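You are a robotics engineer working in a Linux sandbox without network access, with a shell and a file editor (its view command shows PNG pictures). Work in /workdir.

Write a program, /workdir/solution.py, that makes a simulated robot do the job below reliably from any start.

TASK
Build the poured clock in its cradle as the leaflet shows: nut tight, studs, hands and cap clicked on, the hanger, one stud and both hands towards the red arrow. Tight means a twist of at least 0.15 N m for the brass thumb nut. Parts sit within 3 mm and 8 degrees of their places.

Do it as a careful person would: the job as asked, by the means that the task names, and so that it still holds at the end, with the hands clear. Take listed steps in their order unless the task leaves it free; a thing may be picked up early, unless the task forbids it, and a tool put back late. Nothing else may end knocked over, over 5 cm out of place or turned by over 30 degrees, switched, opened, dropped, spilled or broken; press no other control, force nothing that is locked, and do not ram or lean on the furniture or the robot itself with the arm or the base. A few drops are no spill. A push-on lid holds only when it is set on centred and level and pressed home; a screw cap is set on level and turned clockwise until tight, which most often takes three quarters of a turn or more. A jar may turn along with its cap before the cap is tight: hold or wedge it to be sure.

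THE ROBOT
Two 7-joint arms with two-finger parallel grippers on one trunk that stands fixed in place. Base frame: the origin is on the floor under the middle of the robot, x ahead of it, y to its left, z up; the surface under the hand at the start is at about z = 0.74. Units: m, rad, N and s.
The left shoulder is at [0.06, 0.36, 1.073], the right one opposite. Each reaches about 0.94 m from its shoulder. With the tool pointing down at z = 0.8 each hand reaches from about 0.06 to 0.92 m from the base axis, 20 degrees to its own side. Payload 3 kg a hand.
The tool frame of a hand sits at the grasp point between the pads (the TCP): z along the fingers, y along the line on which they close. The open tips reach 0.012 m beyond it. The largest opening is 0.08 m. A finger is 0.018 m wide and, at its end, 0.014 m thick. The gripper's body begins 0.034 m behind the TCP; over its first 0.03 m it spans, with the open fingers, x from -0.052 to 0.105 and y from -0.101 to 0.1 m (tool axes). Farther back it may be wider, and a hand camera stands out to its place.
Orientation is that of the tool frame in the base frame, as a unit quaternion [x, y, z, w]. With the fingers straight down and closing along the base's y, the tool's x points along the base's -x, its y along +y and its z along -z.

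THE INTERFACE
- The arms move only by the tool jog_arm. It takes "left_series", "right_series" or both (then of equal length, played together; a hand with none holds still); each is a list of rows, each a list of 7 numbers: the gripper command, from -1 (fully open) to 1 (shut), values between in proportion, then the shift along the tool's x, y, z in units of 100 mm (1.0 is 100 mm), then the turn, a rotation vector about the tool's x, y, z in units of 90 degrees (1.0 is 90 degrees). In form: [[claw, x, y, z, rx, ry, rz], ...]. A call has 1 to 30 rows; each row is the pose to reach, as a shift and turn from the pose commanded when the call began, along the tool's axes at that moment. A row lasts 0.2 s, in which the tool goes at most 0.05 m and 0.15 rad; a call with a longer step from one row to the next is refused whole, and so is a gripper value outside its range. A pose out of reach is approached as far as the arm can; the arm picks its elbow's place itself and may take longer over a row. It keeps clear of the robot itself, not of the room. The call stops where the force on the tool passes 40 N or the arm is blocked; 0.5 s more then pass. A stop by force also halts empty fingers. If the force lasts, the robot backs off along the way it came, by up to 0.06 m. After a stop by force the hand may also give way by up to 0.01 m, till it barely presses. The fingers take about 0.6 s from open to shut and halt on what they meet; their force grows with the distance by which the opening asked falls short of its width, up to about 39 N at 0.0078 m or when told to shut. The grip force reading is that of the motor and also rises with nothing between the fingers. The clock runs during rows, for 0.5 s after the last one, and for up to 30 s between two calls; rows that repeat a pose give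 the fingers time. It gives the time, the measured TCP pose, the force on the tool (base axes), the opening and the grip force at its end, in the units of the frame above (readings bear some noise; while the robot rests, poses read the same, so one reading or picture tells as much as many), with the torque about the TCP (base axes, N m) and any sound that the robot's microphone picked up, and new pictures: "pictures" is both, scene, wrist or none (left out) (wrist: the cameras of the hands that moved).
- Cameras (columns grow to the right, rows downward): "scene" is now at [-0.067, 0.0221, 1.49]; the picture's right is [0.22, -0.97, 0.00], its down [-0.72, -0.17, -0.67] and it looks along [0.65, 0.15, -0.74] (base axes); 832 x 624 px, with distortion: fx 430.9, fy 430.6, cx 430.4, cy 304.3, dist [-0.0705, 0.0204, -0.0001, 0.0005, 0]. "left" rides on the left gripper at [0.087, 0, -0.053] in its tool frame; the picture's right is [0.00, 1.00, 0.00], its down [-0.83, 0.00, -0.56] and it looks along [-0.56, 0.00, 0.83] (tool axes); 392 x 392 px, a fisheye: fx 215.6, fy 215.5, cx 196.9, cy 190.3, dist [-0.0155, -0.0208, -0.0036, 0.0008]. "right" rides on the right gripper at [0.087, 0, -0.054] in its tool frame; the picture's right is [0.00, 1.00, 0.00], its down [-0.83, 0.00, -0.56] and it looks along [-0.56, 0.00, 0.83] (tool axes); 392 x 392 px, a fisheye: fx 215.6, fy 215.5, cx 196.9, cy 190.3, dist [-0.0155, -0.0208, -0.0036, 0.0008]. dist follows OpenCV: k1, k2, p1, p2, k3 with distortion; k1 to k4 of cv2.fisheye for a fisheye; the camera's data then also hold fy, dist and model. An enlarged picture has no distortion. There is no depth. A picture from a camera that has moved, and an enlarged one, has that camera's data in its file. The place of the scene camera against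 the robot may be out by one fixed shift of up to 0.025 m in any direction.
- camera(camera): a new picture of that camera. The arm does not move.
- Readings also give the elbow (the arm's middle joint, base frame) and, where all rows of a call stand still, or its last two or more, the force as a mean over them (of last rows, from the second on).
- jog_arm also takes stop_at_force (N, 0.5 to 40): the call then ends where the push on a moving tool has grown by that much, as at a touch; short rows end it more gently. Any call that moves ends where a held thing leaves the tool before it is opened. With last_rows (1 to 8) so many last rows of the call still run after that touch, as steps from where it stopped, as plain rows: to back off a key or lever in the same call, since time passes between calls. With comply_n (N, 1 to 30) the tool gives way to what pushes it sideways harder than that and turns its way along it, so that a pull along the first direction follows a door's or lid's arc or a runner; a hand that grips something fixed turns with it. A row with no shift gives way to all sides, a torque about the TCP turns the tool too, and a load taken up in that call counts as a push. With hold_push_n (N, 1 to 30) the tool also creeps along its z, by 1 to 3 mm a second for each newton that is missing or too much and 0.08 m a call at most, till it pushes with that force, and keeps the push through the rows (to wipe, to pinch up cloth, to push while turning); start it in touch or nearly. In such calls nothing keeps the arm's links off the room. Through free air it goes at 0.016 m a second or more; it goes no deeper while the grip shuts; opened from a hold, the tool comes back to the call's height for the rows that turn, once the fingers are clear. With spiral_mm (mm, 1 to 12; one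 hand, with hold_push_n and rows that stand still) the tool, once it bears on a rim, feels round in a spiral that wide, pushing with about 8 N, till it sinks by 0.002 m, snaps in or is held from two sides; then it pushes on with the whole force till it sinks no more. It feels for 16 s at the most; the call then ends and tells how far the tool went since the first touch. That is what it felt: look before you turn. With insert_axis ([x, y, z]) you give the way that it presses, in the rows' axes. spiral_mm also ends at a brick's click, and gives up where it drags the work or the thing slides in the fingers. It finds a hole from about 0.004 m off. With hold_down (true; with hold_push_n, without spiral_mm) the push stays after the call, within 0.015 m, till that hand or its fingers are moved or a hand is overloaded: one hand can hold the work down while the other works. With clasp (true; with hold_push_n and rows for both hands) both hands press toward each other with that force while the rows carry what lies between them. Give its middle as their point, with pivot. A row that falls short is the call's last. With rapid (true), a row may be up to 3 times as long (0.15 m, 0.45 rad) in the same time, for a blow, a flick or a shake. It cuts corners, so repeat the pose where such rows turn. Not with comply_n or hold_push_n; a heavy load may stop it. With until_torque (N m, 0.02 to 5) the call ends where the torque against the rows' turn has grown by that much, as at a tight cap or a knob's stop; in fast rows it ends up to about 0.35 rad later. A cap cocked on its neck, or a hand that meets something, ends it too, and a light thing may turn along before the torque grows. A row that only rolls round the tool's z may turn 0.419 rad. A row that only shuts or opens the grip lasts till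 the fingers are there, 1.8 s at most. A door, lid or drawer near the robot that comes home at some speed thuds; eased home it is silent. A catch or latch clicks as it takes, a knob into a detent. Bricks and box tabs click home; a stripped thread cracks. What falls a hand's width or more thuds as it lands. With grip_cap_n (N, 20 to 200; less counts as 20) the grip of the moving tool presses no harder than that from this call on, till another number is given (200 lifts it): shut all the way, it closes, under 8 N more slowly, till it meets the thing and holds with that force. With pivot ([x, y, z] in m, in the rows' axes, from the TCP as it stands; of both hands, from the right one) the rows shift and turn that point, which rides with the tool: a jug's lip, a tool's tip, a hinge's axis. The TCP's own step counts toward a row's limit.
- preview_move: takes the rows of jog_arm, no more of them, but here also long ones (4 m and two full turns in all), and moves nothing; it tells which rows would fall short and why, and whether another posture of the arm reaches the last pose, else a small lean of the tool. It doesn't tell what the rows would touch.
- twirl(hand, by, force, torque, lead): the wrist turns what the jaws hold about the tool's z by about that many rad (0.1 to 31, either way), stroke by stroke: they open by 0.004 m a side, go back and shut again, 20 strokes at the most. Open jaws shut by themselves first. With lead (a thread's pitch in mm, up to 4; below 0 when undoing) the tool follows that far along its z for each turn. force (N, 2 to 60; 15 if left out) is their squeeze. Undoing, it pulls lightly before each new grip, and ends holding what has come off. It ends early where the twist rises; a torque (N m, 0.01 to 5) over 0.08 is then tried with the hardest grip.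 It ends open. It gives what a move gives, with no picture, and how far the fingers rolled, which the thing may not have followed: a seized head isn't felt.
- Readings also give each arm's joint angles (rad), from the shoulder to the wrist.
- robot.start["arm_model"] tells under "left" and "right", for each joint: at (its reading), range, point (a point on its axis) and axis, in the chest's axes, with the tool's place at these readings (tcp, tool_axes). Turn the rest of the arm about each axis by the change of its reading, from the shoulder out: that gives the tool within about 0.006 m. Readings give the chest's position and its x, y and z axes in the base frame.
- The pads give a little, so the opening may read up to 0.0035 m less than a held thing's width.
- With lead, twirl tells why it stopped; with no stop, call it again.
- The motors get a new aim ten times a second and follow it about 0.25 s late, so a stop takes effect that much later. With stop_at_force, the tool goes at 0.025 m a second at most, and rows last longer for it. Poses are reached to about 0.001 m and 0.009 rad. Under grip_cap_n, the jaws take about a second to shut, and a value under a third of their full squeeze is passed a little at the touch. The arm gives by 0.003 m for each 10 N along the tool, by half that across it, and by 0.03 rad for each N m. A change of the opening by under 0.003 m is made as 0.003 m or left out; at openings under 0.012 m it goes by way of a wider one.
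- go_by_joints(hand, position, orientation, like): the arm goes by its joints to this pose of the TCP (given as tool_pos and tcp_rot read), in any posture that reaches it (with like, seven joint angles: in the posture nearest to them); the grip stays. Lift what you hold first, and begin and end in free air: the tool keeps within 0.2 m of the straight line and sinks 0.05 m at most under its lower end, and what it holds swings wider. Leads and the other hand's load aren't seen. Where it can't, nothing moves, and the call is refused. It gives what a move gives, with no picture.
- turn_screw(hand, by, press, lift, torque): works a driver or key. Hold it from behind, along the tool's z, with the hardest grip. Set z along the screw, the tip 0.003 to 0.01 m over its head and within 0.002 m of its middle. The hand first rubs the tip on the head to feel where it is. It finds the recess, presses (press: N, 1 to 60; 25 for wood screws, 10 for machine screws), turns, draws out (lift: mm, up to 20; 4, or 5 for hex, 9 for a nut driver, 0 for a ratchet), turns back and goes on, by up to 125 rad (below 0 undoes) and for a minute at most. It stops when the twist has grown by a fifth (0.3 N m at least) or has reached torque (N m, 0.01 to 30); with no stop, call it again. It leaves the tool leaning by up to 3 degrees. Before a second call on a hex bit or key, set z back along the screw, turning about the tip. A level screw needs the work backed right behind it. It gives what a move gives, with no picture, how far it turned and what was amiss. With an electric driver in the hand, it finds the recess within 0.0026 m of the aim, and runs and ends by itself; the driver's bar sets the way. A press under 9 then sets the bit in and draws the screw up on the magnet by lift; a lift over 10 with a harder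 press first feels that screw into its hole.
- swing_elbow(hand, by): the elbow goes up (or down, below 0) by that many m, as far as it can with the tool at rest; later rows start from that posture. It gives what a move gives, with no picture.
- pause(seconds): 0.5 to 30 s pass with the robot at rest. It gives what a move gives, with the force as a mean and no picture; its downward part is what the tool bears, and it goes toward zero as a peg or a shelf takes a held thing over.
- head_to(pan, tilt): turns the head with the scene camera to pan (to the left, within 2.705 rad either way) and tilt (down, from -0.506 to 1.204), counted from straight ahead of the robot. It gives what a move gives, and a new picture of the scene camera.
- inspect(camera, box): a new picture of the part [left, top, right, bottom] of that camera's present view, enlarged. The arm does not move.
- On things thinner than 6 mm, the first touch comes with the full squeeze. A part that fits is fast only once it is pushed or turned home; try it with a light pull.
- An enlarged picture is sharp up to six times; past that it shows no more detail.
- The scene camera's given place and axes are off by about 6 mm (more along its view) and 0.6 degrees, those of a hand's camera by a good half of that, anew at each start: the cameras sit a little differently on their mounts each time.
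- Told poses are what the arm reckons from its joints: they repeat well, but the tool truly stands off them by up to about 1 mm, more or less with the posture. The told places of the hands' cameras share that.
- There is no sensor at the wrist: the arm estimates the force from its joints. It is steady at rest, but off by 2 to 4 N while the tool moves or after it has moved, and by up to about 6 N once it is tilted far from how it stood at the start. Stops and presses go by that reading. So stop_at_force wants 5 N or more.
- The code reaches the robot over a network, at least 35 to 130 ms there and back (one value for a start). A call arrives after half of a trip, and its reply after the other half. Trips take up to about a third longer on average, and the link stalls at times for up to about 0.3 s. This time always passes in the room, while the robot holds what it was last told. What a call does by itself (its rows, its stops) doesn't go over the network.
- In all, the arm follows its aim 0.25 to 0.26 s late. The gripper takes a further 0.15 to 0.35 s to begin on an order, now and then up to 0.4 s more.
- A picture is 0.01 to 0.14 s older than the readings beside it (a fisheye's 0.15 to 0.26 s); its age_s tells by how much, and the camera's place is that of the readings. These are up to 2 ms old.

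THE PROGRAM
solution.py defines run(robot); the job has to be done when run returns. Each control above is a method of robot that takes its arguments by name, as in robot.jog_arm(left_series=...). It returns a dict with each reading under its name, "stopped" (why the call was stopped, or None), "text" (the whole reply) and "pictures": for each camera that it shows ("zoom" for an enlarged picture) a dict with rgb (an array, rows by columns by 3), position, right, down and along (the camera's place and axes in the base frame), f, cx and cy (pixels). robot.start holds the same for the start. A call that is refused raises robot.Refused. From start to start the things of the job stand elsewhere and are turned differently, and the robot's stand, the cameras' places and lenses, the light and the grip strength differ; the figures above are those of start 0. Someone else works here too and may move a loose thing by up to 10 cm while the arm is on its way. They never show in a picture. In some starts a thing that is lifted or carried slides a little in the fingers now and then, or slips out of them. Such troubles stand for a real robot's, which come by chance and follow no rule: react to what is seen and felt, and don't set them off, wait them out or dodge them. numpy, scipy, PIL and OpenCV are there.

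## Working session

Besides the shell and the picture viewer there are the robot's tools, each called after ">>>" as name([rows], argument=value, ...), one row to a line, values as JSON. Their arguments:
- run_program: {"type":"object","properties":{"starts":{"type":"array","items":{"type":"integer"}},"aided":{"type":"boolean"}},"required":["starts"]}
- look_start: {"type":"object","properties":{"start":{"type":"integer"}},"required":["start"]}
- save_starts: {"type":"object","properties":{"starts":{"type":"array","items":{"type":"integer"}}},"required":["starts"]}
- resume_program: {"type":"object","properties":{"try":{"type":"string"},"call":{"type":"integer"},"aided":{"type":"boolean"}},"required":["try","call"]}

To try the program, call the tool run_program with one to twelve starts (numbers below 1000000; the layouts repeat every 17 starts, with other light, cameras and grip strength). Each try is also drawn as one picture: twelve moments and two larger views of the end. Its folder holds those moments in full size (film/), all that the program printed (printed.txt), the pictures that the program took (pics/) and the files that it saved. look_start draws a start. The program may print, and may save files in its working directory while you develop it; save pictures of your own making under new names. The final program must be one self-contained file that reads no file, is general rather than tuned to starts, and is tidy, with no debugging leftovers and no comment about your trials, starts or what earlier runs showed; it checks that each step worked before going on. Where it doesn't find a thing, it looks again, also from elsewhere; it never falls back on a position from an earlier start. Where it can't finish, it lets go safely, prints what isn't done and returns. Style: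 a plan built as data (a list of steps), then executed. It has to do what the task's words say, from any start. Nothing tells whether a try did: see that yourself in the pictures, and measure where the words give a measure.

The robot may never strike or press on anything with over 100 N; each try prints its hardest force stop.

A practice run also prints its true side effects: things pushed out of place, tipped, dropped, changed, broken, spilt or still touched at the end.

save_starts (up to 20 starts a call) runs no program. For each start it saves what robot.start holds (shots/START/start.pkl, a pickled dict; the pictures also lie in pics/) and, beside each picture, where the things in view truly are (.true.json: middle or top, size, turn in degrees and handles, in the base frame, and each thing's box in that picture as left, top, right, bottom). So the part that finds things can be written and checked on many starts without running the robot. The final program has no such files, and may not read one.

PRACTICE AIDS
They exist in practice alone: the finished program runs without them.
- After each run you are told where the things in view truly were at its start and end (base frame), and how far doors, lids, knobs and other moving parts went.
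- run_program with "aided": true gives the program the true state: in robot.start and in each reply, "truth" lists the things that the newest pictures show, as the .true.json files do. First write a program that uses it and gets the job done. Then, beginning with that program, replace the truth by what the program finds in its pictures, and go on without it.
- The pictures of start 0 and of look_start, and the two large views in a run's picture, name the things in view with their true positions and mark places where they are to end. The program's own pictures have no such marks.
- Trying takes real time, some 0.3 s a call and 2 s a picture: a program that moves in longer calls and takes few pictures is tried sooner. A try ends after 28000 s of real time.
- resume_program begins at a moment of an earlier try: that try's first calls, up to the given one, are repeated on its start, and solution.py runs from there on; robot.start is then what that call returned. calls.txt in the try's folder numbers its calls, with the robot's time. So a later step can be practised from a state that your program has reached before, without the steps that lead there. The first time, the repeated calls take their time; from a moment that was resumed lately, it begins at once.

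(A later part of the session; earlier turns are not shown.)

```bash
cd /workdir; cat src/f_plan.py src/g_job.py
```

```text
# ---------------------------------------------------------------- choosing arm and grasp

GAP = 10 * MM  # by how much the fingers open wider than a part
TIP_LEANS = np.array([0, 10, -10, 20, -20]) * DEG
Route = namedtuple("Route", "cost arm hold pick place")  # hold: the part in the tool's frame; then two tool poses


def spun(pose, count=24):
    return [pose @ flat((0, 0, 0), yaw) for yaw in np.arange(count) * 2 * np.pi / count]


def alike(part, pose):
    """The poses in which a part is the same as in this one."""
    return [pose] if part.sides else spun(pose)


def tips_on(frame, lean, across=0.0):
    """A leaning tool whose fingertips touch the origin of a frame, this far across from their middle."""
    rot = frame.rot @ attitude(0, lean)
    return Pose(frame.at - rot @ [8 * MM * np.sign(lean), across, TIP], rot)


def holds(part, rot):
    """The places between the pads for a part that is turned like this, each with its cost."""
    line = np.linspace(-0.5, 0.5, 29)[:, None] * part.height * rot[:, 2]
    for middle in block(range(-8, 9, 2), [0], np.arange(4, 14, 0.7)):
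        x, _, z = (middle + line).T
        inside = np.min([9 * MM - abs(x), z + 6 * MM, TIP - z], axis=0)
        hold = Pose(middle - rot @ part.middle, rot)
        keeps_off = rot[2, 2] > 0 or hold.inverse(block([-9, 9], [0], [TIP / MM]))[:, 2].min() >= part.keep_off
        clears_palm = hold(part.bulk)[:, 2].min() > PALM + MM
        if np.mean(inside > 0) * part.height > 2.5 * MM and keeps_off and clears_palm:
            yield 4 * (1 - np.clip(inside / (2 * MM), 0, 1).mean()) ** 2 + (middle[0] / (11 * MM)) ** 2, hold


def posture_cost(arm, tool):
    """Low for a tool that points down, within easy reach, with its camera towards the robot and above the work."""
    tilt, roll = np.arccos(np.clip(-tool.rot[2, 2], -1, 1)), abs(tool.rot[2, 1])
    if tilt > 73 * DEG or roll > 0.6 or tool.rot[2, 0] < -np.sin(48 * DEG):
        return np.inf
    twist = wrap(bearing(tool.rot[:, 1]) - 90 * DEG - bearing(tool.at - arm.shoulder))
    return arm.strain(tool) + (tilt / (32 * DEG)) ** 2 + (roll / 0.35) ** 2 + (twist / np.pi) ** 2


def crowding_costs(terrain, tools, fingers):
    """For each tool pose: 0 with plenty of room round the fingers, infinite if the hand would touch something."""
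    tips, body = (np.array([tool(points) for tool in tools]) for points in (fingers, BODY))
    room = {margin: terrain.clearance(tips, margin) / MM for margin in (0, 2, 5, 9)}
    costs = 4 * (room[2] < 0.5) + (room[5] < 0.5) + 0.3 * (room[9] < 0.5) + 0.3 * np.clip(2 - room[2], 0, 1.5)
    return np.where((room[0] < 0.5) | (terrain.clearance(body, 10) < 0), np.inf, costs)


def first_reached(arm, costs, tools):
    """The cheapest of these tool poses that the arm really reaches, with its cost."""
    for index in np.argsort(costs):
        if np.isfinite(costs[index]) and arm.reaches(tools[index]):
            return costs[index], tools[index]
    return np.inf, None


def best_pose(arms, terrain, tools, fingers):
    """The arm and the one of these tool poses that suit best. The pose is None if no arm gets to any."""
    crowding = crowding_costs(terrain, tools, fingers)
    choices = [(*first_reached(arm, crowding + [posture_cost(arm, tool) for tool in tools], tools), arm)
               for arm in arms]
    _, tool, arm = min(choices, key=lambda choice: choice[0])
    return arm, tool


def pinches(body):
    """Tool poses that pinch a small body anywhere from above, each with its cost and the width that it spans."""
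    for frame in spun(Pose(body.mean(0)), 36):
        x, y, z = frame.inverse(body).T
        for offset in np.arange(x.min() + 2 * MM, x.max() - MM, 2 * MM):
            core, near, wide = (abs(x - offset) < reach * MM for reach in (5, 9, 11))
            width, taper = np.ptp(y[near]), np.ptp(y[wide]) - np.ptp(y[core])
            bottom = max(z.min(), z[core].min() - 2 * MM)
            for lean, lift in product(TIP_LEANS, (0, 2 * MM, 5.5 * MM)):
                rise, rot = lift + 9 * MM * abs(np.sin(lean)), frame.rot @ attitude(0, lean)
                missed = rise / (z[core].max() - bottom)
                if missed < 0.55 and width < WIDEST - GAP:
                    tips = frame([offset, y[near].min() + width / 2, bottom + rise + 0.7 * MM])
                    cost = (offset / 0.02) ** 2 + (width / 0.04) ** 2 + taper / (2 * MM) + 4 * missed
                    yield cost, Pose(tips - TIP * rot[:, 2], rot), width


def plan_pinch(arms, terrain, body, jitter):
    """An arm, a tool pose and an opening to take a thing anyhow. The jitter varies the choice between tries."""
    options = []
    for cost, tool, width in pinches(body):
        opening = width + 0.8 * GAP
        cost += crowding_costs(terrain, [tool], finger_points(width, opening))[0] + jitter * np.random.random()
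        options += [(cost + posture_cost(arm, tool), arm, tool, opening) for arm in arms if np.isfinite(cost)]
    for _, arm, tool, opening in sorted(options, key=lambda option: option[0]):
        if arm.reaches(tool):
            return arm, tool, opening
    raise Trouble("there is no room for the fingers")


def plan_route(arms, terrain, part, starts, goals, leans):
    """The best way to take a part from one of the starts to one of the goals in one go, or None."""
    fingers, options = finger_points(part.width, part.width + GAP), []
    for arm, lean, side in product(arms, leans, spun(Pose(), part.sides or 1)):
        rot = attitude(0, lean).T @ side.rot
        grasp = Pose(TIP * UP, rot).inverse
        ends = [[(cost, pose) for pose in poses if np.isfinite(cost := posture_cost(arm, pose @ grasp))]
                for poses in (starts, goals)]
        if all(ends):
            least = sum(min(cost for cost, _ in end) for end in ends)
            options += [(least + cost, cost, arm, hold, ends) for cost, hold in holds(part, rot)]
    best = Route(np.inf, None, None, None, None)
    for least, hold_cost, arm, hold, ends in sorted(options, key=lambda option: option[0]):
        if least >= best.cost:
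            break
        tools = [[pose @ hold.inverse for _, pose in end] for end in ends]
        costs = [crowding_costs(terrain, poses, fingers) + [cost for cost, _ in end] for poses, end in zip(tools, ends)]
        if hold_cost + costs[0].min() + costs[1].min() < best.cost:
            (pick_cost, pick), (place_cost, place) = (first_reached(arm, *end) for end in zip(costs, tools))
            route = Route(hold_cost + pick_cost + place_cost, arm, hold, pick, place)
            best = min(best, route, key=lambda route: route.cost)
    return best if best.arm else None


# ---------------------------------------------------------------- the job

POST_TOP, FACE_TOP, PIN_TIP = 46 * MM, 52 * MM, 77 * MM
ALL_LEANS = np.arange(-180, 180, 5) * DEG
RIM_HEADINGS = (np.array(sorted(range(-50, 51, 5), key=abs)) - 70) * DEG  # of the left fingers at the face's rim
LAYINGS = [(18, 25, 25), (21, 27, 13)]  # the face's slope, its height (mm), and how far askew of the posts it may be
WORKING_REACH = 0.77  # from a shoulder to the shaft, for turning the nut with the tool upright
CREEP = 0.6 * DEG  # the face turns about this far clockwise while the studs are pressed in
ATTEMPTS = 10

Step = namedtuple("Step", "text action seats")


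class Seat:
    """A part's place in the clock, from sizes in mm above the table.

    Until it is fastened the part rests proud of it. It comes down by the lead from where it first meets the shaft
    or the hole, and stays higher by the miss if it is not in line. The camera aims by the landmark.
    """

    def __init__(self, kind, height, proud, lead, miss, landmark, radius=0.0, hour=0):
        self.kind, self.part = kind, PARTS[kind]
        self.pose = flat((0, 0, 0), -hour * 30 * DEG) @ Pose([radius * MM, 0, height * MM])
        self.proud, self.lead, self.miss = MM * np.array([proud, lead, miss])
        self.landmark = placed(landmark, Pose(-height * MM * UP))


def near_misses(twists=(0,)):
    """Small shifts and turns with which to feel for a hole, the likeliest first."""
    grid = sorted(product(range(-4, 5), range(-2, 3), twists), key=lambda miss: norm(np.multiply(miss, (1, 1.4, 1.3))))
    return [flat((1.1 * MM * x, 1.1 * MM * y, 0), 0.7 * DEG * twist) for x, y, twist in grid[:31 * len(twists)]]


def nearly(part, rests):
    """Poses from which a part that is let go drops into one of these."""
    return [pose @ Pose(part.middle, turn(y=tip * DEG) @ turn(z=half)) @ Pose(-part.middle) + 2 * MM * UP
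            for pose, tip, half in product(rests, (0, 15, -15), (0, np.pi))]


def on_edge(part, rests, tilt):
    """Poses in which a flat part stands on an edge, tilted by this angle from one of these."""
    tilts = [Pose(part.middle, turn(y=tilt)) @ side @ Pose(-part.middle) for side in spun(Pose(), part.sides)]
    return [pose @ Pose(-tilted(part.bulk)[:, 2].min() * UP) @ tilted
            for pose, tilted in product(rests, tilts)]


def rim_grasp(arm, contact, heading, slope, opening):
    """A tool whose fingers point along the heading and down the slope, the lower pad's rear edge at the contact."""
    side = np.sign(arm.shoulder[1])
    rot = turn(z=heading + side * 90 * DEG) @ turn(x=side * (slope - 90 * DEG)) @ DOWN
    return Pose(contact + rot @ [0, -side * opening / 2, 6 * MM], rot)


def lever_path(arm, underside, heading):
    """Tool poses and openings that slide under the rim of the face, lever it up, and then lift it pinched."""
    ahead, pivot = level(heading), underside + 55 * MM * level(heading)

    def at(lift, slope, opening):
        return rim_grasp(arm, pivot + 0.13 * (np.sin(lift) * UP - np.cos(lift) * ahead), heading, slope, opening)

    under = [(at(0, 39 * DEG, WIDEST) + (-3 * MM * UP - back * ahead), WIDEST) for back in np.linspace(0.04, 0, 11)]
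    lever = [(at(8 * DEG * share, (39 + 2 * share) * DEG, opening), opening)
             for share, opening in np.linspace((0, WIDEST), (1, 0.021), 13)]
    pinched = [(at(lift, slope, (6 * MM + 18 * MM * np.sin(slope - lift)) / np.cos(slope - lift)), 0.0)
               for lift, slope in np.linspace((8, 41), (23, 23), 13)[1:] * DEG]
    return under, lever, pinched


def pinch(arm):
    """How the face sits in a tool that has levered it up."""
    return Pose([0, 0, 69 * MM], turn(x=np.sign(arm.shoulder[1]) * 90 * DEG)) @ Pose(-PARTS["face"].middle)


def laying_path(arm, start, underside):
    """Tool poses and openings that let the face down from the pinch onto its support, and draw back."""
    heading, first_slope = bearing(start.rot[:, 2]), np.arcsin(-start.rot[2, 2])
    first = start([0, np.sign(arm.shoulder[1]) * 3 * MM, -6 * MM])
    last = np.r_[first[:2], underside - 4 * MM] - 4 * MM * level(heading)
    path = []
    for share in np.linspace(0, 1, 21)[1:]:
        opening, slope = min(WIDEST, 0.008 + 0.094 * share), first_slope + 20 * DEG * max(0, share - 0.4) / 0.6
        tool = rim_grasp(arm, first + (last - first) * share, heading, slope, opening)
        path.append((tool + max(0, start(BODY)[:, 2].min() - tool(BODY)[:, 2].min()) * UP, opening))
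    return path + [(path[-1][0] + -back * level(heading), WIDEST) for back in np.linspace(0, 0.04, 9)[1:]]


class Observer:
    """What is known of the bench and the clock, and the ways of finding it out."""

    def __init__(self, robot):
        self.rig = Rig(robot)
        self.arms = self.rig.arms
        self.head = self.clock = self.stand = None  # the stand is where the face was taken from
        self.perches = {}  # where each clock hand was first measured
        self.terrain = Terrain(np.full(BENCH.shape[:2], TABLE + PIN_TIP))
        self.skew = 0.0  # the turn of the face against the arrow
        self.fitted, self.tried = [], []  # the seats that are done, and where parts were sought in vain
        self.attempt = 0

    def get_ready(self):
        for arm in self.arms:
            arm.park(self.terrain, WIDEST)
            arm.calibrate()
        self.head = Head(self.rig)
        self.survey_bench()

    def park(self, keep=None):
        for arm in self.arms:
            if arm is not keep and not arm.is_parked:
                arm.park(self.terrain)

    def has(self, kind):
        return any(seat.kind == kind for seat in self.fitted)

    def target(self, seat):
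        return self.clock @ flat((0, 0, 0), self.skew if seat.kind == "stud" else 0) @ seat.pose

    # ------------------------------------------------------------ from afar

    def survey_bench(self):
        """Looks over the bench with the arms out of the way, and measures the cradle anew if it has moved."""
        for _ in range(4):
            self.park()
            self.head.refresh()
            self.map_bench()
            kind = "face" if self.has("face") else "cradle"
            seen = self.head.survey.things[kind][:1]
            if self.clock and seen and self.is_where_it_was(kind, seen[0]):
                return
            self.measure_clock(kind, seen)
        raise Trouble("the cradle does not stay in one place")

    def is_where_it_was(self, kind, seen):
        middle, known = PARTS[kind].middle, self.clock + (POST_TOP * UP if kind == "face" else 0)
        turned = kind == "cradle" and abs(wrap(seen.yaw - known.yaw)) > 5 * DEG
        return off_ray(self.head.camera.at, seen(middle), known(middle)) < 5 * MM and not turned

    def measure_clock(self, kind, seen):
        """Measures the cradle, which is found by the face once that covers it."""
        rough = (seen or self.search_bench(kind))[0]
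        if kind == "cradle":
            self.clock = None
            found = self.measure(kind, rough, 20)
        else:
            shape, rough = BASE + placed(PARTS["face"].shape, Pose(POST_TOP * UP)), flat([*rough.at[:2], TABLE])
            views = self.examine(rough(drum(150, 18)), 20)
            found = likeliest(views, shape, [guess(pose, (10, 10, 2), (0.1, 0.1, 5)) for pose in spun(rough)])
            if found.support < 0.6:
                raise Trouble("the cradle is not to be made out")
        self.clock = flat(found.pose.at, found.pose.yaw)
        if seen:
            self.head.learn(kind, seen[0], self.clock + (POST_TOP * UP if kind == "face" else 0))

    def loose(self, survey, kind):
        """The things of a kind that a survey shows apart from the clock: strays on the face first, then the nearest."""
        if sum(seat.kind == kind for seat in self.fitted) == (len(STUD_HOLES) if kind == "stud" else 1):
            return []
        things = survey.things[kind] + (survey.things["nut"] if kind == "stud" and self.has("nut") else [])
        taken = [self.clock(PARTS["cradle"].middle)] if self.clock and kind == "cap" else []
        if kind in ("stud", "nut"):
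            taken = [self.target(seat)([0, 0, 30 * MM if seat.kind == "movement" else 4 * MM]) for seat in self.fitted]
        things = [pose for pose in things
                  if all(off_ray(survey.eye, pose(PARTS[kind].middle), point) > 16 * MM for point in taken)]
< truncated lines 289-730 >
... DEG, 0).rot)
            tool = release @ Pose(-pinch(arm)(PARTS["face"].middle))
            if (abs(wrap(heading - support.yaw, 90 * DEG)) < askew * DEG
                    and self.is_passable(arm, laying_path(arm, tool, support.at[2]))):
                return release
        raise Trouble("there is no way to lay the face down")

    def hold_face(self, arm, release):
        """Brings the face to this release pose. The head's camera errs by some mm, so small slides are discounted."""
        part = PARTS["face"]
        arm.travel(release @ Pose(-arm.hold(part.middle)), self.terrain)
        self.check_load(arm)
        held, doubt = arm.pose @ arm.hold, np.kron(np.eye(2), arm.pose.rot)
        first = Estimate(held, doubt @ guess(None, (4, 0.3, 4), (2, 0.5, 2)).cov @ doubt.T, 0)
        seen = observe(self.head.look(held(drum(110, 0))), part.shape, first)
        if seen.support < 0.4:
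            raise Trouble("the face has shifted in the fingers")
        hold = arm.pose.inverse @ seen.pose
        arm.hold = hold + np.clip((arm.hold.at - hold.at) * [1, 0, 0.4], -4 * MM, 4 * MM)
        arm.move(release @ Pose(-arm.hold(part.middle)), step=0.01)

    def lay_face(self, arm, release, support):
        """Lowers the face to the release pose, feeling for the shaft, and lets it down from there."""
        for miss in near_misses():
            goal = release @ Pose(-arm.hold(PARTS["face"].middle)) + 2 * miss.at
            arm.move(goal + 17 * MM * UP, step=0.01)
            if arm.lower(goal, slow=17 * MM) < 1.5 * MM:
                break
            arm.rise(5 * MM)
        else:
            raise Trouble("the face does not go over the shaft")
        arm.load = None
        arm.follow(*zip(*laying_path(arm, goal, support.at[2])), touching=True)
        arm.move(arm.aim + (0.08 * UP - 0.02 * level(bearing(goal.rot[:, 2]))), step=0.02)

    # ------------------------------------------------------------ getting out of trouble

    def set_aside(self, arm):
        """Puts down what a hand holds, in the rest that is easiest, or else askew so that it drops flat."""
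        if arm.load == "face":
            release = self.release_over(arm, self.stand)
            with suppress(Trouble):
                self.hold_face(arm, release + 0.02 * UP)
            self.lay_face(arm, release, self.stand)
            return
        upright, lying = self.stopovers(PARTS[arm.load])
        tools = [goal @ arm.hold.inverse for goal in upright + lying * PARTS[arm.load].rolls]
        tools += [goal @ Pose(TIP * UP, DOWN @ turn(x=30 * DEG)) for goal in upright]
        tool = min(tools, key=lambda tool: posture_cost(arm, tool))
        arm.travel(tool + 0.05 * UP, self.terrain)
        arm.lower(tool + -MM * UP, slow=0.05)
        self.let_go(arm)

    def recover(self, for_good=False):
        """Takes the hands out of the way. A held part gets a second chance and is then put down."""
        for arm in self.arms:
            if arm.load and arm.reading("grip_width") > MM:
                arm.rise(0.03)
                self.setbacks += 1
                if for_good or self.setbacks > 1 or arm.load == "face" or not arm.grips(arm.load):
                    self.set_aside(arm)
            elif arm.load or not arm.is_parked:
                self.let_go(arm)
        self.park()


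class Job(Handler):
    """The actions that the plan is made of. Each checks its result and raises Trouble if that is wrong."""

    def carry_out(self, step):
        """Tells whether a step could be done, in several attempts if need be."""
        self.begun, self.jammed, self.rig.snapped = None, False, False
        for attempt in range(ATTEMPTS):
            self.attempt = attempt
            try:
                if attempt:
                    self.recover()
                step.action(self, *(seat for seat in step.seats if seat not in self.fitted))
            except TROUBLES as trouble:
                print(f"{step.text}: {trouble}")
            else:
                self.fitted += [self.begun] if self.begun else []
                return True
        return False

    def finish(self):
        """Leaves both hands empty and clear of the bench."""
        for _ in range(3):
            with suppress(*TROUBLES):
                self.recover(for_good=True)
                return

    # ------------------------------------------------------------ movement and face

    def fit_movement(self, seat):
        """Sets the movement into the nest. Its shaft is the middle of the clock from then on."""
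        arm, target = self.seat_part(seat)
        self.clock += target.at - self.target(seat).at
        if arm.load:
            self.let_go(arm)
        found = self.measure(seat.kind, self.target(seat), 3, arm)
        if not self.is_seated(seat, found.pose, self.target(seat)) or found.pose.tilt > 2.5 * DEG:
            raise Trouble("the movement is not down in the nest with its hanger to the arrow")
        self.clock += found.pose.at - self.target(seat).at

    def draw_cradle_in(self):
        """Pulls the cradle a little nearer by one of its posts, if it has been put too far off."""
        for _ in range(3):
            self.survey_bench()
            arm = self.nearest_arm(self.clock.at)
            excess = norm((self.clock.at - arm.shoulder)[:2]) - WORKING_REACH
            if excess < 0.01:
                return
            post = min((self.clock(solid.mean(0)) for _, solid in POSTS), key=lambda post: norm(post - arm.shoulder))
            heading = bearing(self.clock.at - post)
            tool = Pose(post + 7 * MM * UP, attitude(heading))
            arm.travel(tool + 0.03 * UP, self.terrain, 0.035)
            if arm.lower(tool, slow=0.03) > 2 * MM:
                raise Trouble("something is in the way at the post")
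            arm.grip(0, touching=True)
            arm.move(tool + -min(1.2 * excess, 0.045) * level(heading), step=3 * MM, touching=True, stop_at_force=20)
            self.let_go(arm)
        raise Trouble("the cradle does not come within reach")

    def fit_face(self, seat):
        """Carries the face from its stand onto the posts, turned as it comes."""
        if not self.begun:
            self.draw_cradle_in()
            face = self.find("face").pose
            arm, self.stand = self.nearest_arm(face.at), flat(face.at)
            self.map_bench(without=("face", face))
            release = self.release_over(arm, self.target(seat))
            self.lift_face(arm, self.stand)
            self.hold_face(arm, release + 0.02 * UP)
            self.check_cradle(arm)
            self.lay_face(arm, release, self.target(seat))
            self.begun = seat
        self.map_bench()
        found = self.measure("face", self.target(seat), 3)
        shift = (found.pose.at - self.clock.at) * [1, 1, 0]  # little can be real, as long as the face lies flat
        if norm(shift) > 10 * MM or found.pose.tilt > 2 * DEG or found.pose.at[2] > self.target(seat).at[2] + 4 * MM:
            raise Trouble("the face does not lie flat round the shaft")
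        self.clock += shift / 2

    def align_face(self, arm):
        """Turns the loose face with both fingertips until a stud hole is towards the arrow."""
        for tolerance in np.linspace(0.8, 2.3, 6) * DEG:
            face = self.read_skew(arm)
            if abs(self.skew - CREEP) < tolerance:
                return
            swing = -1.05 * (self.skew - CREEP)
            touch = Pose(face.at + (6 * MM + TIP) * UP, attitude(bearing(face.at - arm.shoulder) - swing / 2))
            arm.travel(touch + 0.025 * UP, self.terrain, 0.07)
            arm.lower(touch + -3 * MM * UP, slow=7 * MM)
            start = arm.pose + -1.5 * MM * UP
            arm.follow([start] + arm.line(start, Pose(start.at, turn(z=swing) @ start.rot), 8 * MM), touching=True)
            arm.rise(0.03)
        raise Trouble("the face does not turn")

    # ------------------------------------------------------------ the nut

    def screw(self, arm, torques, way=1):
        """Gives the nut a turn, clockwise or back, for each of the torques. Returns what stopped it, if anything.

        A stop counts when the next turn, if there is one, ends at once too.
        """
        if arm.load:
            middle, arm.load = arm.pose(arm.hold.at), None
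            arm.grip(PARTS["nut"].width + GAP, touching=True)
        else:
            middle = self.locate_nut(arm).pose.at
            tool = Pose(middle + (TIP + 0.025) * UP, attitude(bearing(middle - arm.shoulder)))
            arm.travel(tool, self.terrain, PARTS["nut"].width + GAP)
        stops = 0
        for torque in torques:
            place = Pose([*middle[:2], self.clock.at[2] + FACE_TOP + TIP + 3.3 * MM], attitude(arm.aim.yaw + np.pi))
            if arm.lower(place) > 2 * MM:
                raise Trouble("something is in the way at the nut")
            grip = {"force": 60, "torque": torque} if torque else {"force": 20 if way > 0 else 60}
            reply = self.rig.call("twirl", hand=arm.side, by=way * 6.3, lead=way * 0.75, **grip)
            arm.take_measured()
            arm.opening = arm.reading("grip_width")
            stops = stops + 1 if reply["stopped"] and (not stops or reply["fingers rolled"] < 1) else 0
            if stops == 2:
                break
        self.let_go(arm)
        return reply["stopped"] if stops == min(2, len(torques)) else ""

    def fit_nut(self, seat):
        """Runs the nut most of the way down, sets the face straight, and tightens the nut."""
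        arm, _ = self.seat_part(seat)
        if arm.load:
            self.screw(arm, [None] * 4)
        else:
            self.screw(arm, [None], way=-1)
        self.align_face(arm)
        if "twist" not in self.screw(arm, [0.25] * 7 + [0.2] * 3):
            self.jammed = "come off" in self.screw(arm, [None], way=-1)
            raise Trouble("the nut does not take the thread this way up" if self.jammed else "the nut is not tight")
        if self.locate_nut(arm).pose.at[2] > self.target(seat).at[2] + 2 * MM:
            raise Trouble("the nut is not down on the face")
        self.read_skew(arm)
        if abs(self.skew - CREEP) > (2 + 0.4 * self.attempt) * DEG:
            raise Trouble("the face has turned away from the arrow")

    # ------------------------------------------------------------ studs, hands and cap

    def pressing_poses(self, seat, target):
        """Tool poses that put a fingertip on a part, and the opening for them.

        The clock would tip under a push on a stud alone, so the other finger bears on the face beyond the shaft.
        """
        top = target.at + (seat.proud + seat.part.height) * UP
        if seat.kind != "stud":
            return [tips_on(*choice) for choice in product(spun(Pose(top)), TIP_LEANS)], 0.01 * (seat.kind != "cap")
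        frame = flat(top, target.yaw) @ Pose(rot=turn(y=-3 * DEG))
        return [tips_on(frame @ Pose(rot=turn(z=side * 90 * DEG)), lean, -side * 47 * MM)
                for side, lean in product((1, -1), TIP_LEANS)], WIDEST

    def press(self, arm, touch, stride):
        """Pushes down from a touch, harder with each stride, until the part snaps or the arm's limit is reached.

        The wrist gives under the load. It is turned back each time, or the push would shift to one finger.
        """
        rest_force = arm.force
        if not arm.load and arm.lower(touch + -3 * MM * UP, slow=7 * MM) > 6 * MM:
            raise Trouble("the part stands too high")
        push = arm.aim
        while not self.rig.snapped and push.at[2] > touch.at[2] - 0.045:
            shift = np.r_[0.12 * MM * (arm.force - rest_force)[:2], -stride]
            push = Pose(push.at + shift, touch.rot @ arm.pose.rot.T @ push.rot)
            if arm.move(push, touching=True)["stopped"]:
                break
        arm.move(Pose(arm.pose.at - 1.5 * MM * UP, touch.rot), touching=True)  # eases off, without a pull

    def click_on(self, *seats):
        """Puts a part into one of the seats and presses it until it is heard to snap in.

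        A clock hand is first pressed while it is still held, since it may turn a little under a fingertip.
        """
        arm, target = self.seat_part(*seats)
        if arm.load:
            if self.begun.part.sides:
                self.press(arm, arm.aim, 2.5 * MM)
            self.let_go(arm)
        poses, opening = self.pressing_poses(self.begun, target)
        arm, touch = best_pose(self.arms, self.terrain, poses, finger_points(opening, opening) - [0, 0, 0.01])
        if not touch:
            raise Trouble(f"no finger gets onto the {self.begun.kind}")
        self.park(keep=arm)
        strides = [2.5 * MM, 6 * MM, 10 * MM]
        while True:
            arm.travel(touch + 0.03 * UP, self.terrain, max(opening, 0.03))
            seen = self.glance(arm, self.begun, target)
            if self.rig.snapped:
                return
            if not strides:
                self.jammed = True
                raise Trouble(f"the {self.begun.kind} does not click")
            arm.grip(opening)
            self.press(arm, touch + (seen.at - target.at) * [1, 1, 0], strides.pop(0))
            arm.rise(0.03)


def shaft_above(height):
    return [(cue, drum(radius, max(low, height), high)) for cue, radius, low, high
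            in (("brass", 3.95, 52, 60.7), (None, 2.6, 61, 67.5), ("brass", 1.4, 67.5, 76.8)) if high > height]


NUT_TOP = [("brass", drum(11.1, 61))]
YELLOW_ON = placed(PARTS["yellow hand"].shape, Pose(63.2 * MM * UP))
WHITE_ON = placed(PARTS["white hand"].shape, Pose(69 * MM * UP))
STUD_HOLES = [Seat("stud", 52, 1.3, 4.2, 4.2, [("hole", drum(2.5, 52))], HOLE_CIRCLE, hour) for hour in (12, 3, 6, 9)]

PLAN = [
    Step("look over the bench", Job.get_ready, []),
    Step("movement into the nest, hanger to the arrow", Job.fit_movement, [Seat("movement", 30, 0, 9, 6, POSTS)]),
    Step("face over the shaft", Job.fit_face, [Seat("face", 46, 0, 34, 0, [])]),
    Step("nut tight, a stud hole to the arrow", Job.fit_nut, [Seat("nut", 52, 5.2, 20, 4, shaft_above(52))]),
    *(Step(f"{nth} stud clicked in", Job.click_on, STUD_HOLES) for nth in ("first", "second", "third", "fourth")),
    Step("yellow hand clicked on, to the arrow", Job.click_on,
         [Seat("yellow hand", 63.2, 1.5, 12.5, 3.4, NUT_TOP + shaft_above(61))]),
    Step("white hand clicked on, to the arrow", Job.click_on,
         [Seat("white hand", 69, 1.5, 6.5, 6, NUT_TOP + YELLOW_ON + shaft_above(67.2))]),
    Step("cap clicked on", Job.click_on, [Seat("cap", 73, 1.5, 3.5, 3, WHITE_ON + shaft_above(73))]),
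]


def run(robot):
    """Carries out the plan, as far as that can be done."""
    job = Job(robot)
    for index, step in enumerate(PLAN):
        if not job.carry_out(step):
            print("Not done: " + "; ".join(step.text for step in PLAN[index:]))
            break
    else:
        print("The clock is built.")
    job.finish()
```

```bash
cd /workdir; sed -n 165,400p src/g_job.py
```

```text
                  if all(off_ray(survey.eye, pose(PARTS[kind].middle), point) > 16 * MM for point in taken)]
        return sorted(things, key=lambda pose: (pose.at[2] < TABLE + POST_TOP, norm(pose.at[:2])))

    def map_bench(self, without=None):
        """Makes the terrain from the survey and the clock, leaving out the thing that is about to be taken."""
        survey, solids = self.head.survey, []
        for kind, part in PARTS.items():
            things = self.loose(survey, kind)
            if kind == "cradle" and self.clock:
                things, solids = [self.clock], [self.clock(solid) for solid in NEST]
            if without and without[0] == kind:
                things = [pose for pose in things if off_ray(survey.eye, pose.at, without[1].at) > part.size + 4 * MM]
            things += [self.target(seat) for seat in self.fitted if seat.kind == kind]
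            solids += [pose(solid) for pose in things for _, solid in part.shape]
        solids += [self.stand(drum(52, 0))] if self.stand else []
        solids += [perch(solid) for perch in self.perches.values() for solid in PERCH if perch not in (without or ())]
        self.terrain = Terrain(survey.ground, solids)

    # ------------------------------------------------------------ from close by

    def stations(self, arm, point, height):
        """Two poses from which the hand's camera has a point in view, from other sides at each attempt."""
        azimuth = bearing(point - arm.shoulder)
        heading = azimuth + (0, 50, -50)[self.attempt % 3] * DEG
        poses = []
        for offset in np.array([(0.06, -0.03, height + 0.03), (0, 0.03, height)]):
            for back, rise in sorted(product(np.arange(0, 0.3, 0.01), (0, 0.02, 0.04, 0.07)), key=sum):
                place = flat(point, heading)(offset) + rise * UP + back * (0.15 * UP - level(azimuth))
                lean = np.clip(4 * (back - offset[0]), 0, 20 * DEG)
                pose = Pose(place, turn(*level(azimuth - 90 * DEG) * lean) @ attitude(heading))
                if arm.stretch(pose) < FULL_STRETCH - 0.01 and arm.clear(pose, self.terrain):
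                    break
            poses.append(pose)
        return poses

    def nearest_arm(self, point):
        return min((arm for arm in self.arms if not arm.load), key=lambda arm: norm(point - arm.shoulder))

    def examine(self, points, margin, arm=None):
        """Two views of these points by a hand's camera."""
        middle = (points.min(0) + points.max(0)) / 2
        arm = arm or self.nearest_arm(middle)
        self.park(keep=arm)
        views = []
        for pose in self.stations(arm, middle, 0.04 + 0.35 * np.ptp(points, axis=0).max()):
            arm.travel(pose, self.terrain, WIDEST)
            views.append(arm.look(points, margin))
        return views

    def measure(self, kind, rough, doubt, arm=None):
        views = self.examine(rough(points_of(PARTS[kind].shape)), 2.2 * doubt + 4, arm)
        found = identify(kind, views, rough, doubt)
        studs = [self.target(seat).at for seat in self.fitted if seat.kind == "stud"]
        if found.support < 0.6 or any(norm(found.pose(PARTS[kind].middle) - stud) < 8 * MM for stud in studs):
            raise Trouble(f"the {kind} is not where it was seen")
        if kind.endswith("hand"):
            if not hub_shadows(views, found.pose):  # they are to be seen from the side of the tip
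                views = self.examine(found.pose(block([0, 120], [0], [0])), 10, arm)
            if max(hub_shadows(views, found.pose), default=1) < 0.025:
                return found._replace(pose=found.pose @ PARTS[kind].overturn)
        return found

    def search_bench(self, kind):
        """Looks for a kind of thing with the hands' cameras, from places all over the bench."""
        for distance, side in product((0.55, 0.72), (-0.2, 0.2, -0.45, 0.45)):
            spot = np.array([distance, side, TABLE])
            arm = self.nearest_arm(spot)
            self.park(keep=arm)
            above = Pose(spot + 0.2 * UP, attitude(bearing(spot - arm.shoulder)))
            arm.travel(arm.drawn_in(above), self.terrain, WIDEST)
            things = self.loose(Survey([arm.look(spot[None], 250)]), kind)
            if things:
                return things
        raise Trouble(f"no {kind} is to be found")

    def failures_at(self, pose):
        return sum(norm(pose.at - spot) < 15 * MM for spot in self.tried)

    def forget(self, pose):
        self.tried = [spot for spot in self.tried if norm(pose.at - spot) > 25 * MM]

    def find(self, kind):
        """Measures a loose thing of this kind and takes it off the terrain."""
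        self.survey_bench()
        seen = self.loose(self.head.survey, kind)
        rough = min(seen or self.search_bench(kind), key=self.failures_at)
        doubt = 10 if self.failures_at(rough) else 7
        self.tried.append(rough.at)
        found = self.measure(kind, rough, doubt)
        if seen:
            self.head.learn(kind, rough, found.pose)
        if kind.endswith("hand") and norm(found.pose.at - self.perches.get(kind, found.pose).at) < 6 * MM:
            self.perches[kind] = found.pose
        self.map_bench(without=(kind, found.pose))
        return found

    def sight(self, arm, hover, shape, estimate, opening=None):
        """Locates a thing under a tool pose, first with the hand turned aside, and ends in that pose.

        A camera tells best what is to its left and right, so the thing's height is left open in each view.
        For a view that fails, there is one from another side.
        """
        pivot, way = Pose(estimate.pose.at), (-1) ** self.attempt * DEG
        turned = [pivot @ flat(12 * MM * UP, yaw * way) @ pivot.inverse @ hover for yaw in (80, -80, 55, -55, 30, -30)]
        crowding = crowding_costs(self.terrain, turned, finger_points(0, opening or arm.reading("grip_width")))
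        aside = (pose for pose, cost in zip(turned, crowding) if cost + arm.strain(pose) < 3 and arm.reaches(pose))
        from_above = hover.rot[2, 0] > np.sin(40 * DEG)
        stations = [*islice(aside, 0 if from_above else 1), hover]
        wanted = len(stations)
        for pose in chain(stations, islice(aside, 2)):
            arm.travel(pose, self.terrain, opening)
            seen = self.spot(arm, shape, widened(estimate, (0.1, 0.1, 0.8)))
            estimate, wanted = seen or estimate, wanted - bool(seen)
            if not wanted:
                if pose is not hover:
                    arm.travel(hover, self.terrain, opening)
                return estimate.pose
        return None

    def spot(self, arm, shape, estimate):
        """Improves an estimate, and that of the held part, from where the hand is. None if the view does not tell."""
        held = placed(PARTS[arm.load].shape, arm.pose @ arm.hold) if arm.load else []
        view = arm.look(points_of(held + placed(shape, estimate.pose)), 8)
        if arm.load:
            self.check_load(arm)
            if view.is_dazzled(PARTS[arm.load].shape, arm.pose @ arm.hold) or not self.see_load(arm, view):
                return None
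            view.blank([arm.pose(solid) for solid in arm.carried()])
        seen = observe(view, shape, estimate)
        is_clear = seen.support > (0.52 if arm.load else 0.45) and not view.is_dazzled(shape, estimate.pose)
        return seen if is_clear else None

    def check_load(self, arm):
        if not arm.grips(arm.load):
            raise Trouble(f"the {arm.load} is not properly between the fingers")

    def see_load(self, arm, view):
        """Sees how the held part sits between the fingers, and tells whether that could be made out."""
        part = PARTS[arm.load]
        view.camera, camera = arm.lens, view.camera
        sight_line = arm.hold.inverse(arm.lens.at) - part.middle
        end_on = abs(sight_line[2]) > 0.9 * norm(sight_line)  # then the outline does not tell the tilt
        turns = np.array([0.3, 0.1 if end_on else 2.5, 2 if part.sides == 2 else 0.3])
        seen = observe(view, part.shape, guess(arm.hold, (0.1, 0.3, 1), turns))
        if seen.support < 0.6:
            slid = observe(view, part.shape, guess(arm.hold, (2, 0.3, 3), turns * [1, 3, 3]))
            seen = slid if slid.support > max(0.55, seen.support + 0.15) else seen
        view.camera, arm.hold = camera, seen.pose if seen.support > 0.35 else arm.hold
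        return seen.support > 0.35

    # ------------------------------------------------------------ at the clock

    def check_cradle(self, arm):
        view = self.head.look(self.clock(points_of(BASE)))
        view.blank([arm.pose(solid) for solid in arm.carried() + [BODY]])
        seen = observe(view, BASE, guess(self.clock, (3, 3, 0.1), (0.1, 0.1, 1)))
        if seen.support < 0.3 or norm(seen.pose.at - self.clock.at) > 5 * MM:
            raise Trouble("the cradle has moved")

    def read_skew(self, arm):
        """Measures the face on the cradle and how its stud holes stand to the arrow. Returns its pose."""
        face = self.clock + POST_TOP * UP
        views = self.examine(face(points_of(PARTS["face"].shape)), 8, arm)
        found = likeliest(views, PARTS["face"].shape, [guess(face, 2, 0.1)])
        if found.support < 0.6:
            raise Trouble("the face is not where it was")
        self.clock = flat(found.pose.at - POST_TOP * UP, self.clock.yaw)
        self.skew = wrap(hole_bearing(views, found.pose) - self.clock.yaw, 90 * DEG)
        return found.pose

    def locate_nut(self, arm=None):
        """Measures the nut on the shaft, by its top: its side mirrors the face."""
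        shape = NUT_TOP + shaft_above(66)
        first = guess(self.clock + 2 * MM * UP, (2, 2, 2), 0.05)
        found = likeliest(self.examine(first.pose(points_of(shape)), 12, arm), shape, [first])
        if found.support < 0.5:
            raise Trouble("the nut is not on the shaft")
        return found._replace(pose=found.pose + FACE_TOP * UP)

    def look_into(self, seat, arm=None):
        """Measures the part that is in a seat or close to it."""
        with suppress(Trouble):
            if seat.kind == "nut":
                return self.locate_nut(arm)
        return self.measure(seat.kind, self.target(seat) + seat.proud * UP, 7, arm)

    def is_seated(self, seat, pose, target):
        offset, askew = target.inverse @ pose, (8 if self.rig.snapped else 4) * DEG
        return (norm(offset.at[:2]) < 4.5 * MM and -4 * MM < offset.at[2] < seat.proud + 2 * MM
                and offset.tilt < 10 * DEG and (not seat.part.sides or abs(offset.yaw) < askew))

    def glance(self, arm, seat, target):
        """Checks that a part is in its seat, from where the hand is if that will do, and returns its pose."""
        part = seat.part
        shape = [(None, solid) for _, solid in seat.landmark if solid[:, 2].max() > part.height + 2 * MM]
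        turns = (3, 3, 5) if part.sides else (0.5, 0.5, 0.1)
        seen = self.spot(arm, part.shape + shape, guess(target + seat.proud / 2 * UP, (1.5, 1.5, 1), turns))
        if not seen or not self.is_seated(seat, seen.pose, target):
            station = arm.aim
            seen = self.look_into(seat, arm)
            if not self.is_seated(seat, seen.pose, target):
                raise Trouble(f"the {seat.kind} is not in its place")
            arm.travel(station, self.terrain)
        return seen.pose


class Handler(Observer):
    """The ways of taking parts, of putting them into their seats, and of getting rid of them again."""

    def __init__(self, robot):
        super().__init__(robot)
        self.begun = None  # the seat whose part is on its way in
        self.jammed = False  # whether that part has to come out again
        self.setbacks = 0  # how often the held part has failed to go in

    # ------------------------------------------------------------ taking

    def free_spot(self):
        """A bare place on the table that both arms reach."""
        candidates = sorted(block(range(400, 520, 10), range(-200, 201, 20), [TABLE / MM]),
                            key=lambda spot: norm(spot[:2] - [0.46, 0]))
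        for margin, spot in product((100, 60, 35), candidates):
            if self.terrain.clearance(spot[None], margin) > -MM:
                return spot
        raise Trouble("there is no free place on the table")

    def stopovers(self, part):
        """The poses in which a part may be put down on the way: upright ones, and ones on its side."""
        spot = self.free_spot()
        upright = spun(Pose(spot - points_of(part.shape)[:, 2].min() * UP))
        lying = [pose @ Pose(rot=turn(y=90 * DEG) @ turn(z=half)) @ Pose(-part.middle)
                 for pose in spun(Pose(spot + part.width / 2 * UP)) for half in (0, np.pi)]
        return upright, lying

    def detours(self, part, start, goals):
        """Sets of poses on the table that take a part nearer to the goals, the most useful first."""
```

```bash
cd /workdir; sed -n 400,612p src/g_job.py
```

```text
        """Sets of poses on the table that take a part nearer to the goals, the most useful first."""
        upright, lying = self.stopovers(part)
        if start.tilt < 60 * DEG:
            yield upright
        if not part.rolls:
            yield nearly(part, upright)
            yield from (on_edge(part, upright, tilt * DEG) for tilt in (35, 55, 90, 125) if tilt * DEG < start.tilt)
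            return
        onward = plan_route(self.arms, self.terrain, part, lying, goals, ALL_LEANS)
        if onward:
            yield nearly(part, [onward.pick @ onward.hold])
        yield [pose @ Pose(rot=start.rot) @ Pose(-part.middle) for pose in spun(Pose(upright[0](part.middle)))]

    def rests(self, seat):
        return alike(seat.part, self.target(seat) + seat.proud * UP)

    def grounded(self, part, pose):
        """The pose set right against the terrain, if it is only a little off: clear of walls and on the ground."""
        points = points_of(part.shape)
        body = pose(points[points[:, 2] >= 0])
        shifts = block(range(-6, 7), range(-6, 7), [0])
        gaps = self.terrain.clearance(body + shifts[:, None], 0)
        shift, gap = min(zip(shifts, gaps), key=lambda choice: norm(choice[0]) - 2 * min(0, choice[1]))
        return pose + (shift - (gap if gap < 2 * MM else 0) * UP) if gap > -3 * MM else pose

    def take(self, seats, found):
        """Takes a part so that it can go into one of the seats, by way of the table if need be. Returns the arm."""
        kind, part = seats[0].kind, seats[0].part
        for _ in range(4):
            found = found or self.find(kind)
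            start = self.grounded(part, found.pose)

            def first_route(choices, leans=ALL_LEANS):
                starts = alike(part, start)
                routes = (plan_route(self.arms, self.terrain, part, starts, goals, leans) for goals in choices)
                return next(filter(None, routes), None)

            if kind == "nut" and self.jammed:  # on edge, the side that faces the robot is next taken for its top
                facing = [pose for pose in self.stopovers(part)[1] if pose.rot[0, 2] > 0.8]
                direct, route = None, first_route([nearly(part, facing)])
            else:
                direct = first_route(map(self.rests, seats), [0.0] if kind == "nut" else ALL_LEANS)
                route = direct or first_route(self.detours(part, start, sum(map(self.rests, seats), [])))
            if not route or self.failures_at(start) > 2:
                self.shift_clear(kind, found, start)
            else:
                self.pick(kind, found, start, route)
                if direct:
                    return route.arm
                self.put_down(route.arm, route.place @ route.hold)
            found = None
        raise Trouble(f"the {kind} does not come within reach of its place")

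    def shift_clear(self, kind, found, start):
        """Pinches an awkwardly lying part wherever the fingers fit, and lays it down where there is room."""
        body = start(drum(2.5, 38, 47) if kind == "movement" else points_of(PARTS[kind].shape))
        arm, tool, opening = plan_pinch(self.arms, self.terrain, body, max(0, self.failures_at(start) - 1))
        self.close_on(arm, kind, found, start, tool + -0.7 * MM * UP, opening)
        if arm.reading("grip_width") < 0.4 * MM:
            raise Trouble(f"the fingers have missed the {kind}")
        arm.load, arm.hold = kind, tool.inverse @ start
        self.lift(arm, start)
        self.set_aside(arm)

    def close_on(self, arm, kind, found, start, tool, opening):
        """Shuts the fingers on a part in a tool pose that is set right from close by. Returns that pose."""
        self.park(keep=arm)
        seen = self.sight(arm, tool + 0.025 * UP, PARTS[kind].shape, widened(found, 1.5), min(WIDEST, opening + GAP))
        if not seen:
            raise Trouble(f"the {kind} has moved")
        tool += seen.at - start.at
        arm.grip(opening)
        if arm.lower(tool) > 2 * MM:
            raise Trouble(f"something is in the way at the {kind}")
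        arm.grip(0, touching=True)
        return tool

    def pick(self, kind, found, start, route):
        """Lifts a part with the grasp of a route."""
        arm = route.arm
        tool = self.close_on(arm, kind, found, start, route.pick, PARTS[kind].width + GAP)
        if not arm.grips(kind):
            raise Trouble(f"the fingers do not close on the {kind}")
        place = arm.pose.inverse(tool(route.hold.at))
        arm.load, arm.hold = kind, Pose(place * [1, 0, 1], route.hold.rot)
        self.setbacks, self.jammed, self.begun = 0, False, None
        self.lift(arm, start)
        self.check_load(arm)

    def lift(self, arm, start):
        """Takes up the part between the fingers. If it reaches under the rim of the face, it is drawn out first."""
        self.forget(start)
        for face in self.loose(self.head.survey, "face"):
            away = (start.at - face.at) * [1, 1, 0]
            if 0.08 < norm(away) < 0.135 and start.at[2] < TABLE + 12 * MM:
                arm.rise(10 * MM)
                arm.move(arm.aim + (0.145 / norm(away) - 1) * away, step=4 * MM, touching=True, stop_at_force=8)
        arm.rise(0.03)

    # ------------------------------------------------------------ placing

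    def let_go(self, arm):
        arm.move(arm.aim, min(WIDEST, arm.reading("grip_width") + GAP), rest=3, touching=True)
        arm.load, across = None, arm.aim.rot[:, 1]
        along_pads = UP - across[2] * across
        arm.rise(0.03, along_pads / norm(along_pads))

    def put_down(self, arm, goal):
        """Sets the held part on the table. A clock hand on its tip is folded over, turning between the pads."""
        part = PARTS[arm.load]
        arm.travel(goal @ arm.hold.inverse + 0.015 * UP, self.terrain)
        self.check_load(arm)
        if not self.see_load(arm, arm.look(arm.pose(np.vstack(arm.carried())), 8)):
            raise Trouble(f"the {arm.load} has shifted in the fingers")
        arm.lower(goal @ arm.hold.inverse)
        if part.sides == 2 and goal.rot[2, 0] < -0.9:
            swings = [[1, 0, 0] - 0.97 * turn(y=-angle * DEG)[:, 0] for angle in range(0, 46, 3)]
            arm.follow([arm.aim + part.size * goal.rot @ swing for swing in swings], touching=True)
        self.let_go(arm)

    def insert(self, arm, seats):
        """Puts the held part into the first of the seats that it gets to. Returns its final pose there.

        A doubtful depth is taken for good once the part has stayed clearly higher beside it, or gone no deeper
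        all round.
        """
        fingers = finger_points(seats[0].part.width, seats[0].part.width + GAP)
        for seat in seats:
            tools = [rest @ arm.hold.inverse + 2 * MM * UP for rest in self.rests(seat)]
            _, tool = best_pose([arm], self.terrain, tools, fingers)
            if tool:
                break
        else:
            raise Trouble(f"the {arm.load} cannot be put in as it is held")
        self.begun = seat
        frame, goal = self.target(seat), tool @ arm.hold + -2 * MM * UP
        hover = tool + ((seat.lead + 4 * MM) * UP - 22 * MM * tool.rot[:, 2] * [1, 1, 0])
        mark = self.sight(arm, hover, seat.landmark, guess(frame, (2.5, 2.5, 0.5), (0.1, 0.1, 1.5)))
        if not mark:
            raise Trouble(f"the {seat.kind} and its place are not seen where they were")
        mark = flat([*mark.at[:2], frame.at[2]], mark.yaw if seat.kind == "movement" else frame.yaw)
        tool = mark @ frame.inverse @ goal @ arm.hold.inverse
        misses, ledge = near_misses((0, 1, -1) if seat.kind == "movement" else (0,)), 0.0
        for miss, too_high in [*product(misses[:9], [seat.miss / 6]), *product(misses, [seat.miss / 2])]:
            aimed = Pose(tool.at + turn(z=bearing(tool.rot[:, 1]) - 90 * DEG) @ miss.at, miss.rot @ tool.rot)
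            arm.move(aimed + (seat.lead + 2 * MM) * UP, step=4 * MM, stop_at_force=8)
            height = arm.lower(aimed + -1.5 * MM * UP, slow=seat.lead + 3.5 * MM) - 1.5 * MM
            if height < max(too_high, ledge - 0.7 * seat.miss):
                return mark
            if height > seat.lead + 3.5 * MM:
                raise Trouble(f"something is in the way at the place of the {seat.kind}")
            if height < seat.miss + 2.5 * MM:
                ledge = max(ledge, height)
            arm.rise(4 * MM)
            self.check_load(arm)
        raise Trouble(f"the {seat.kind} does not go into its place")

    def seat_part(self, *seats):
        """Sees to it that a part rests in a seat, the farthest one if it can. Returns the arm and the final pose."""
        seats = sorted(seats, key=lambda seat: -self.target(seat).at[0])
        arm, found = next((arm for arm in self.arms if arm.load), None), None
        if arm or self.begun:
            self.survey_bench()
        if self.begun and not arm:
            target = self.target(self.begun)
            with suppress(Trouble):
                found = self.look_into(self.begun)
            if self.rig.snapped or found and self.is_seated(self.begun, found.pose, target) and not self.jammed:
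                place = found.pose.at if found else target.at
                return self.nearest_arm(place), Pose([*place[:2], target.at[2]], target.rot)
            if found:
                self.map_bench(without=(self.begun.kind, found.pose))
        arm = arm or self.take(seats, found)
        return arm, self.insert(arm, seats)

    # ------------------------------------------------------------ carrying the face

    def is_passable(self, arm, path):
        tools = [tool for tool, _ in path[::3]]
        room = min(self.terrain.clearance(tool(BODY), 5) for tool in tools)
        return room > -2 * MM and all(map(arm.reaches, tools[::3]))

    def lift_face(self, arm, face):
        """Levers the face off its stand and pinches its rim."""
        for heading in np.sign(arm.shoulder[1]) * RIM_HEADINGS:
            under, lever, pinched = lever_path(arm, face.at, heading)
            if self.is_passable(arm, under + lever + pinched):
                break
        else:
            raise Trouble("there is no way to lift the face")
        self.stand = flat(face.at, heading)
        self.park(keep=arm)
        arm.travel(under[0][0], Terrain(self.terrain.heights, [face(points_of(PARTS["face"].shape))]), WIDEST)
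        seen = observe(self.head.look(face(drum(110, 0))), PARTS["face"].shape, guess(face, (3, 3, 0.1), 0.1))
        if seen.support < 0.4 or norm(seen.pose.at - face.at) > 4 * MM:
            raise Trouble("the face has moved")
        arm.follow(*zip(*under), stop_at_force=8)
        arm.follow(*zip(*lever), touching=True)
        arm.grip(0, touching=True)
        arm.follow(*zip(*pinched), touching=True)
        arm.load, arm.hold = "face", pinch(arm)
        arm.move(arm.aim + 0.05 * UP, step=0.01)
        self.check_load(arm)

    def release_over(self, arm, support):
        """Where to loosen the pinch over a support: the place of the face's middle, with the tool's orientation."""
        for (slope, height, askew), heading in product(LAYINGS, np.sign(arm.shoulder[1]) * RIM_HEADINGS):
            release = Pose(support.at + height * MM * UP, rim_grasp(arm, support.at, heading, slope * DEG, 0).rot)
            tool = release @ Pose(-pinch(arm)(PARTS["face"].middle))
            if (abs(wrap(heading - support.yaw, 90 * DEG)) < askew * DEG
                    and self.is_passable(arm, laying_path(arm, tool, support.at[2]))):
                return release
        raise Trouble("there is no way to lay the face down")
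```

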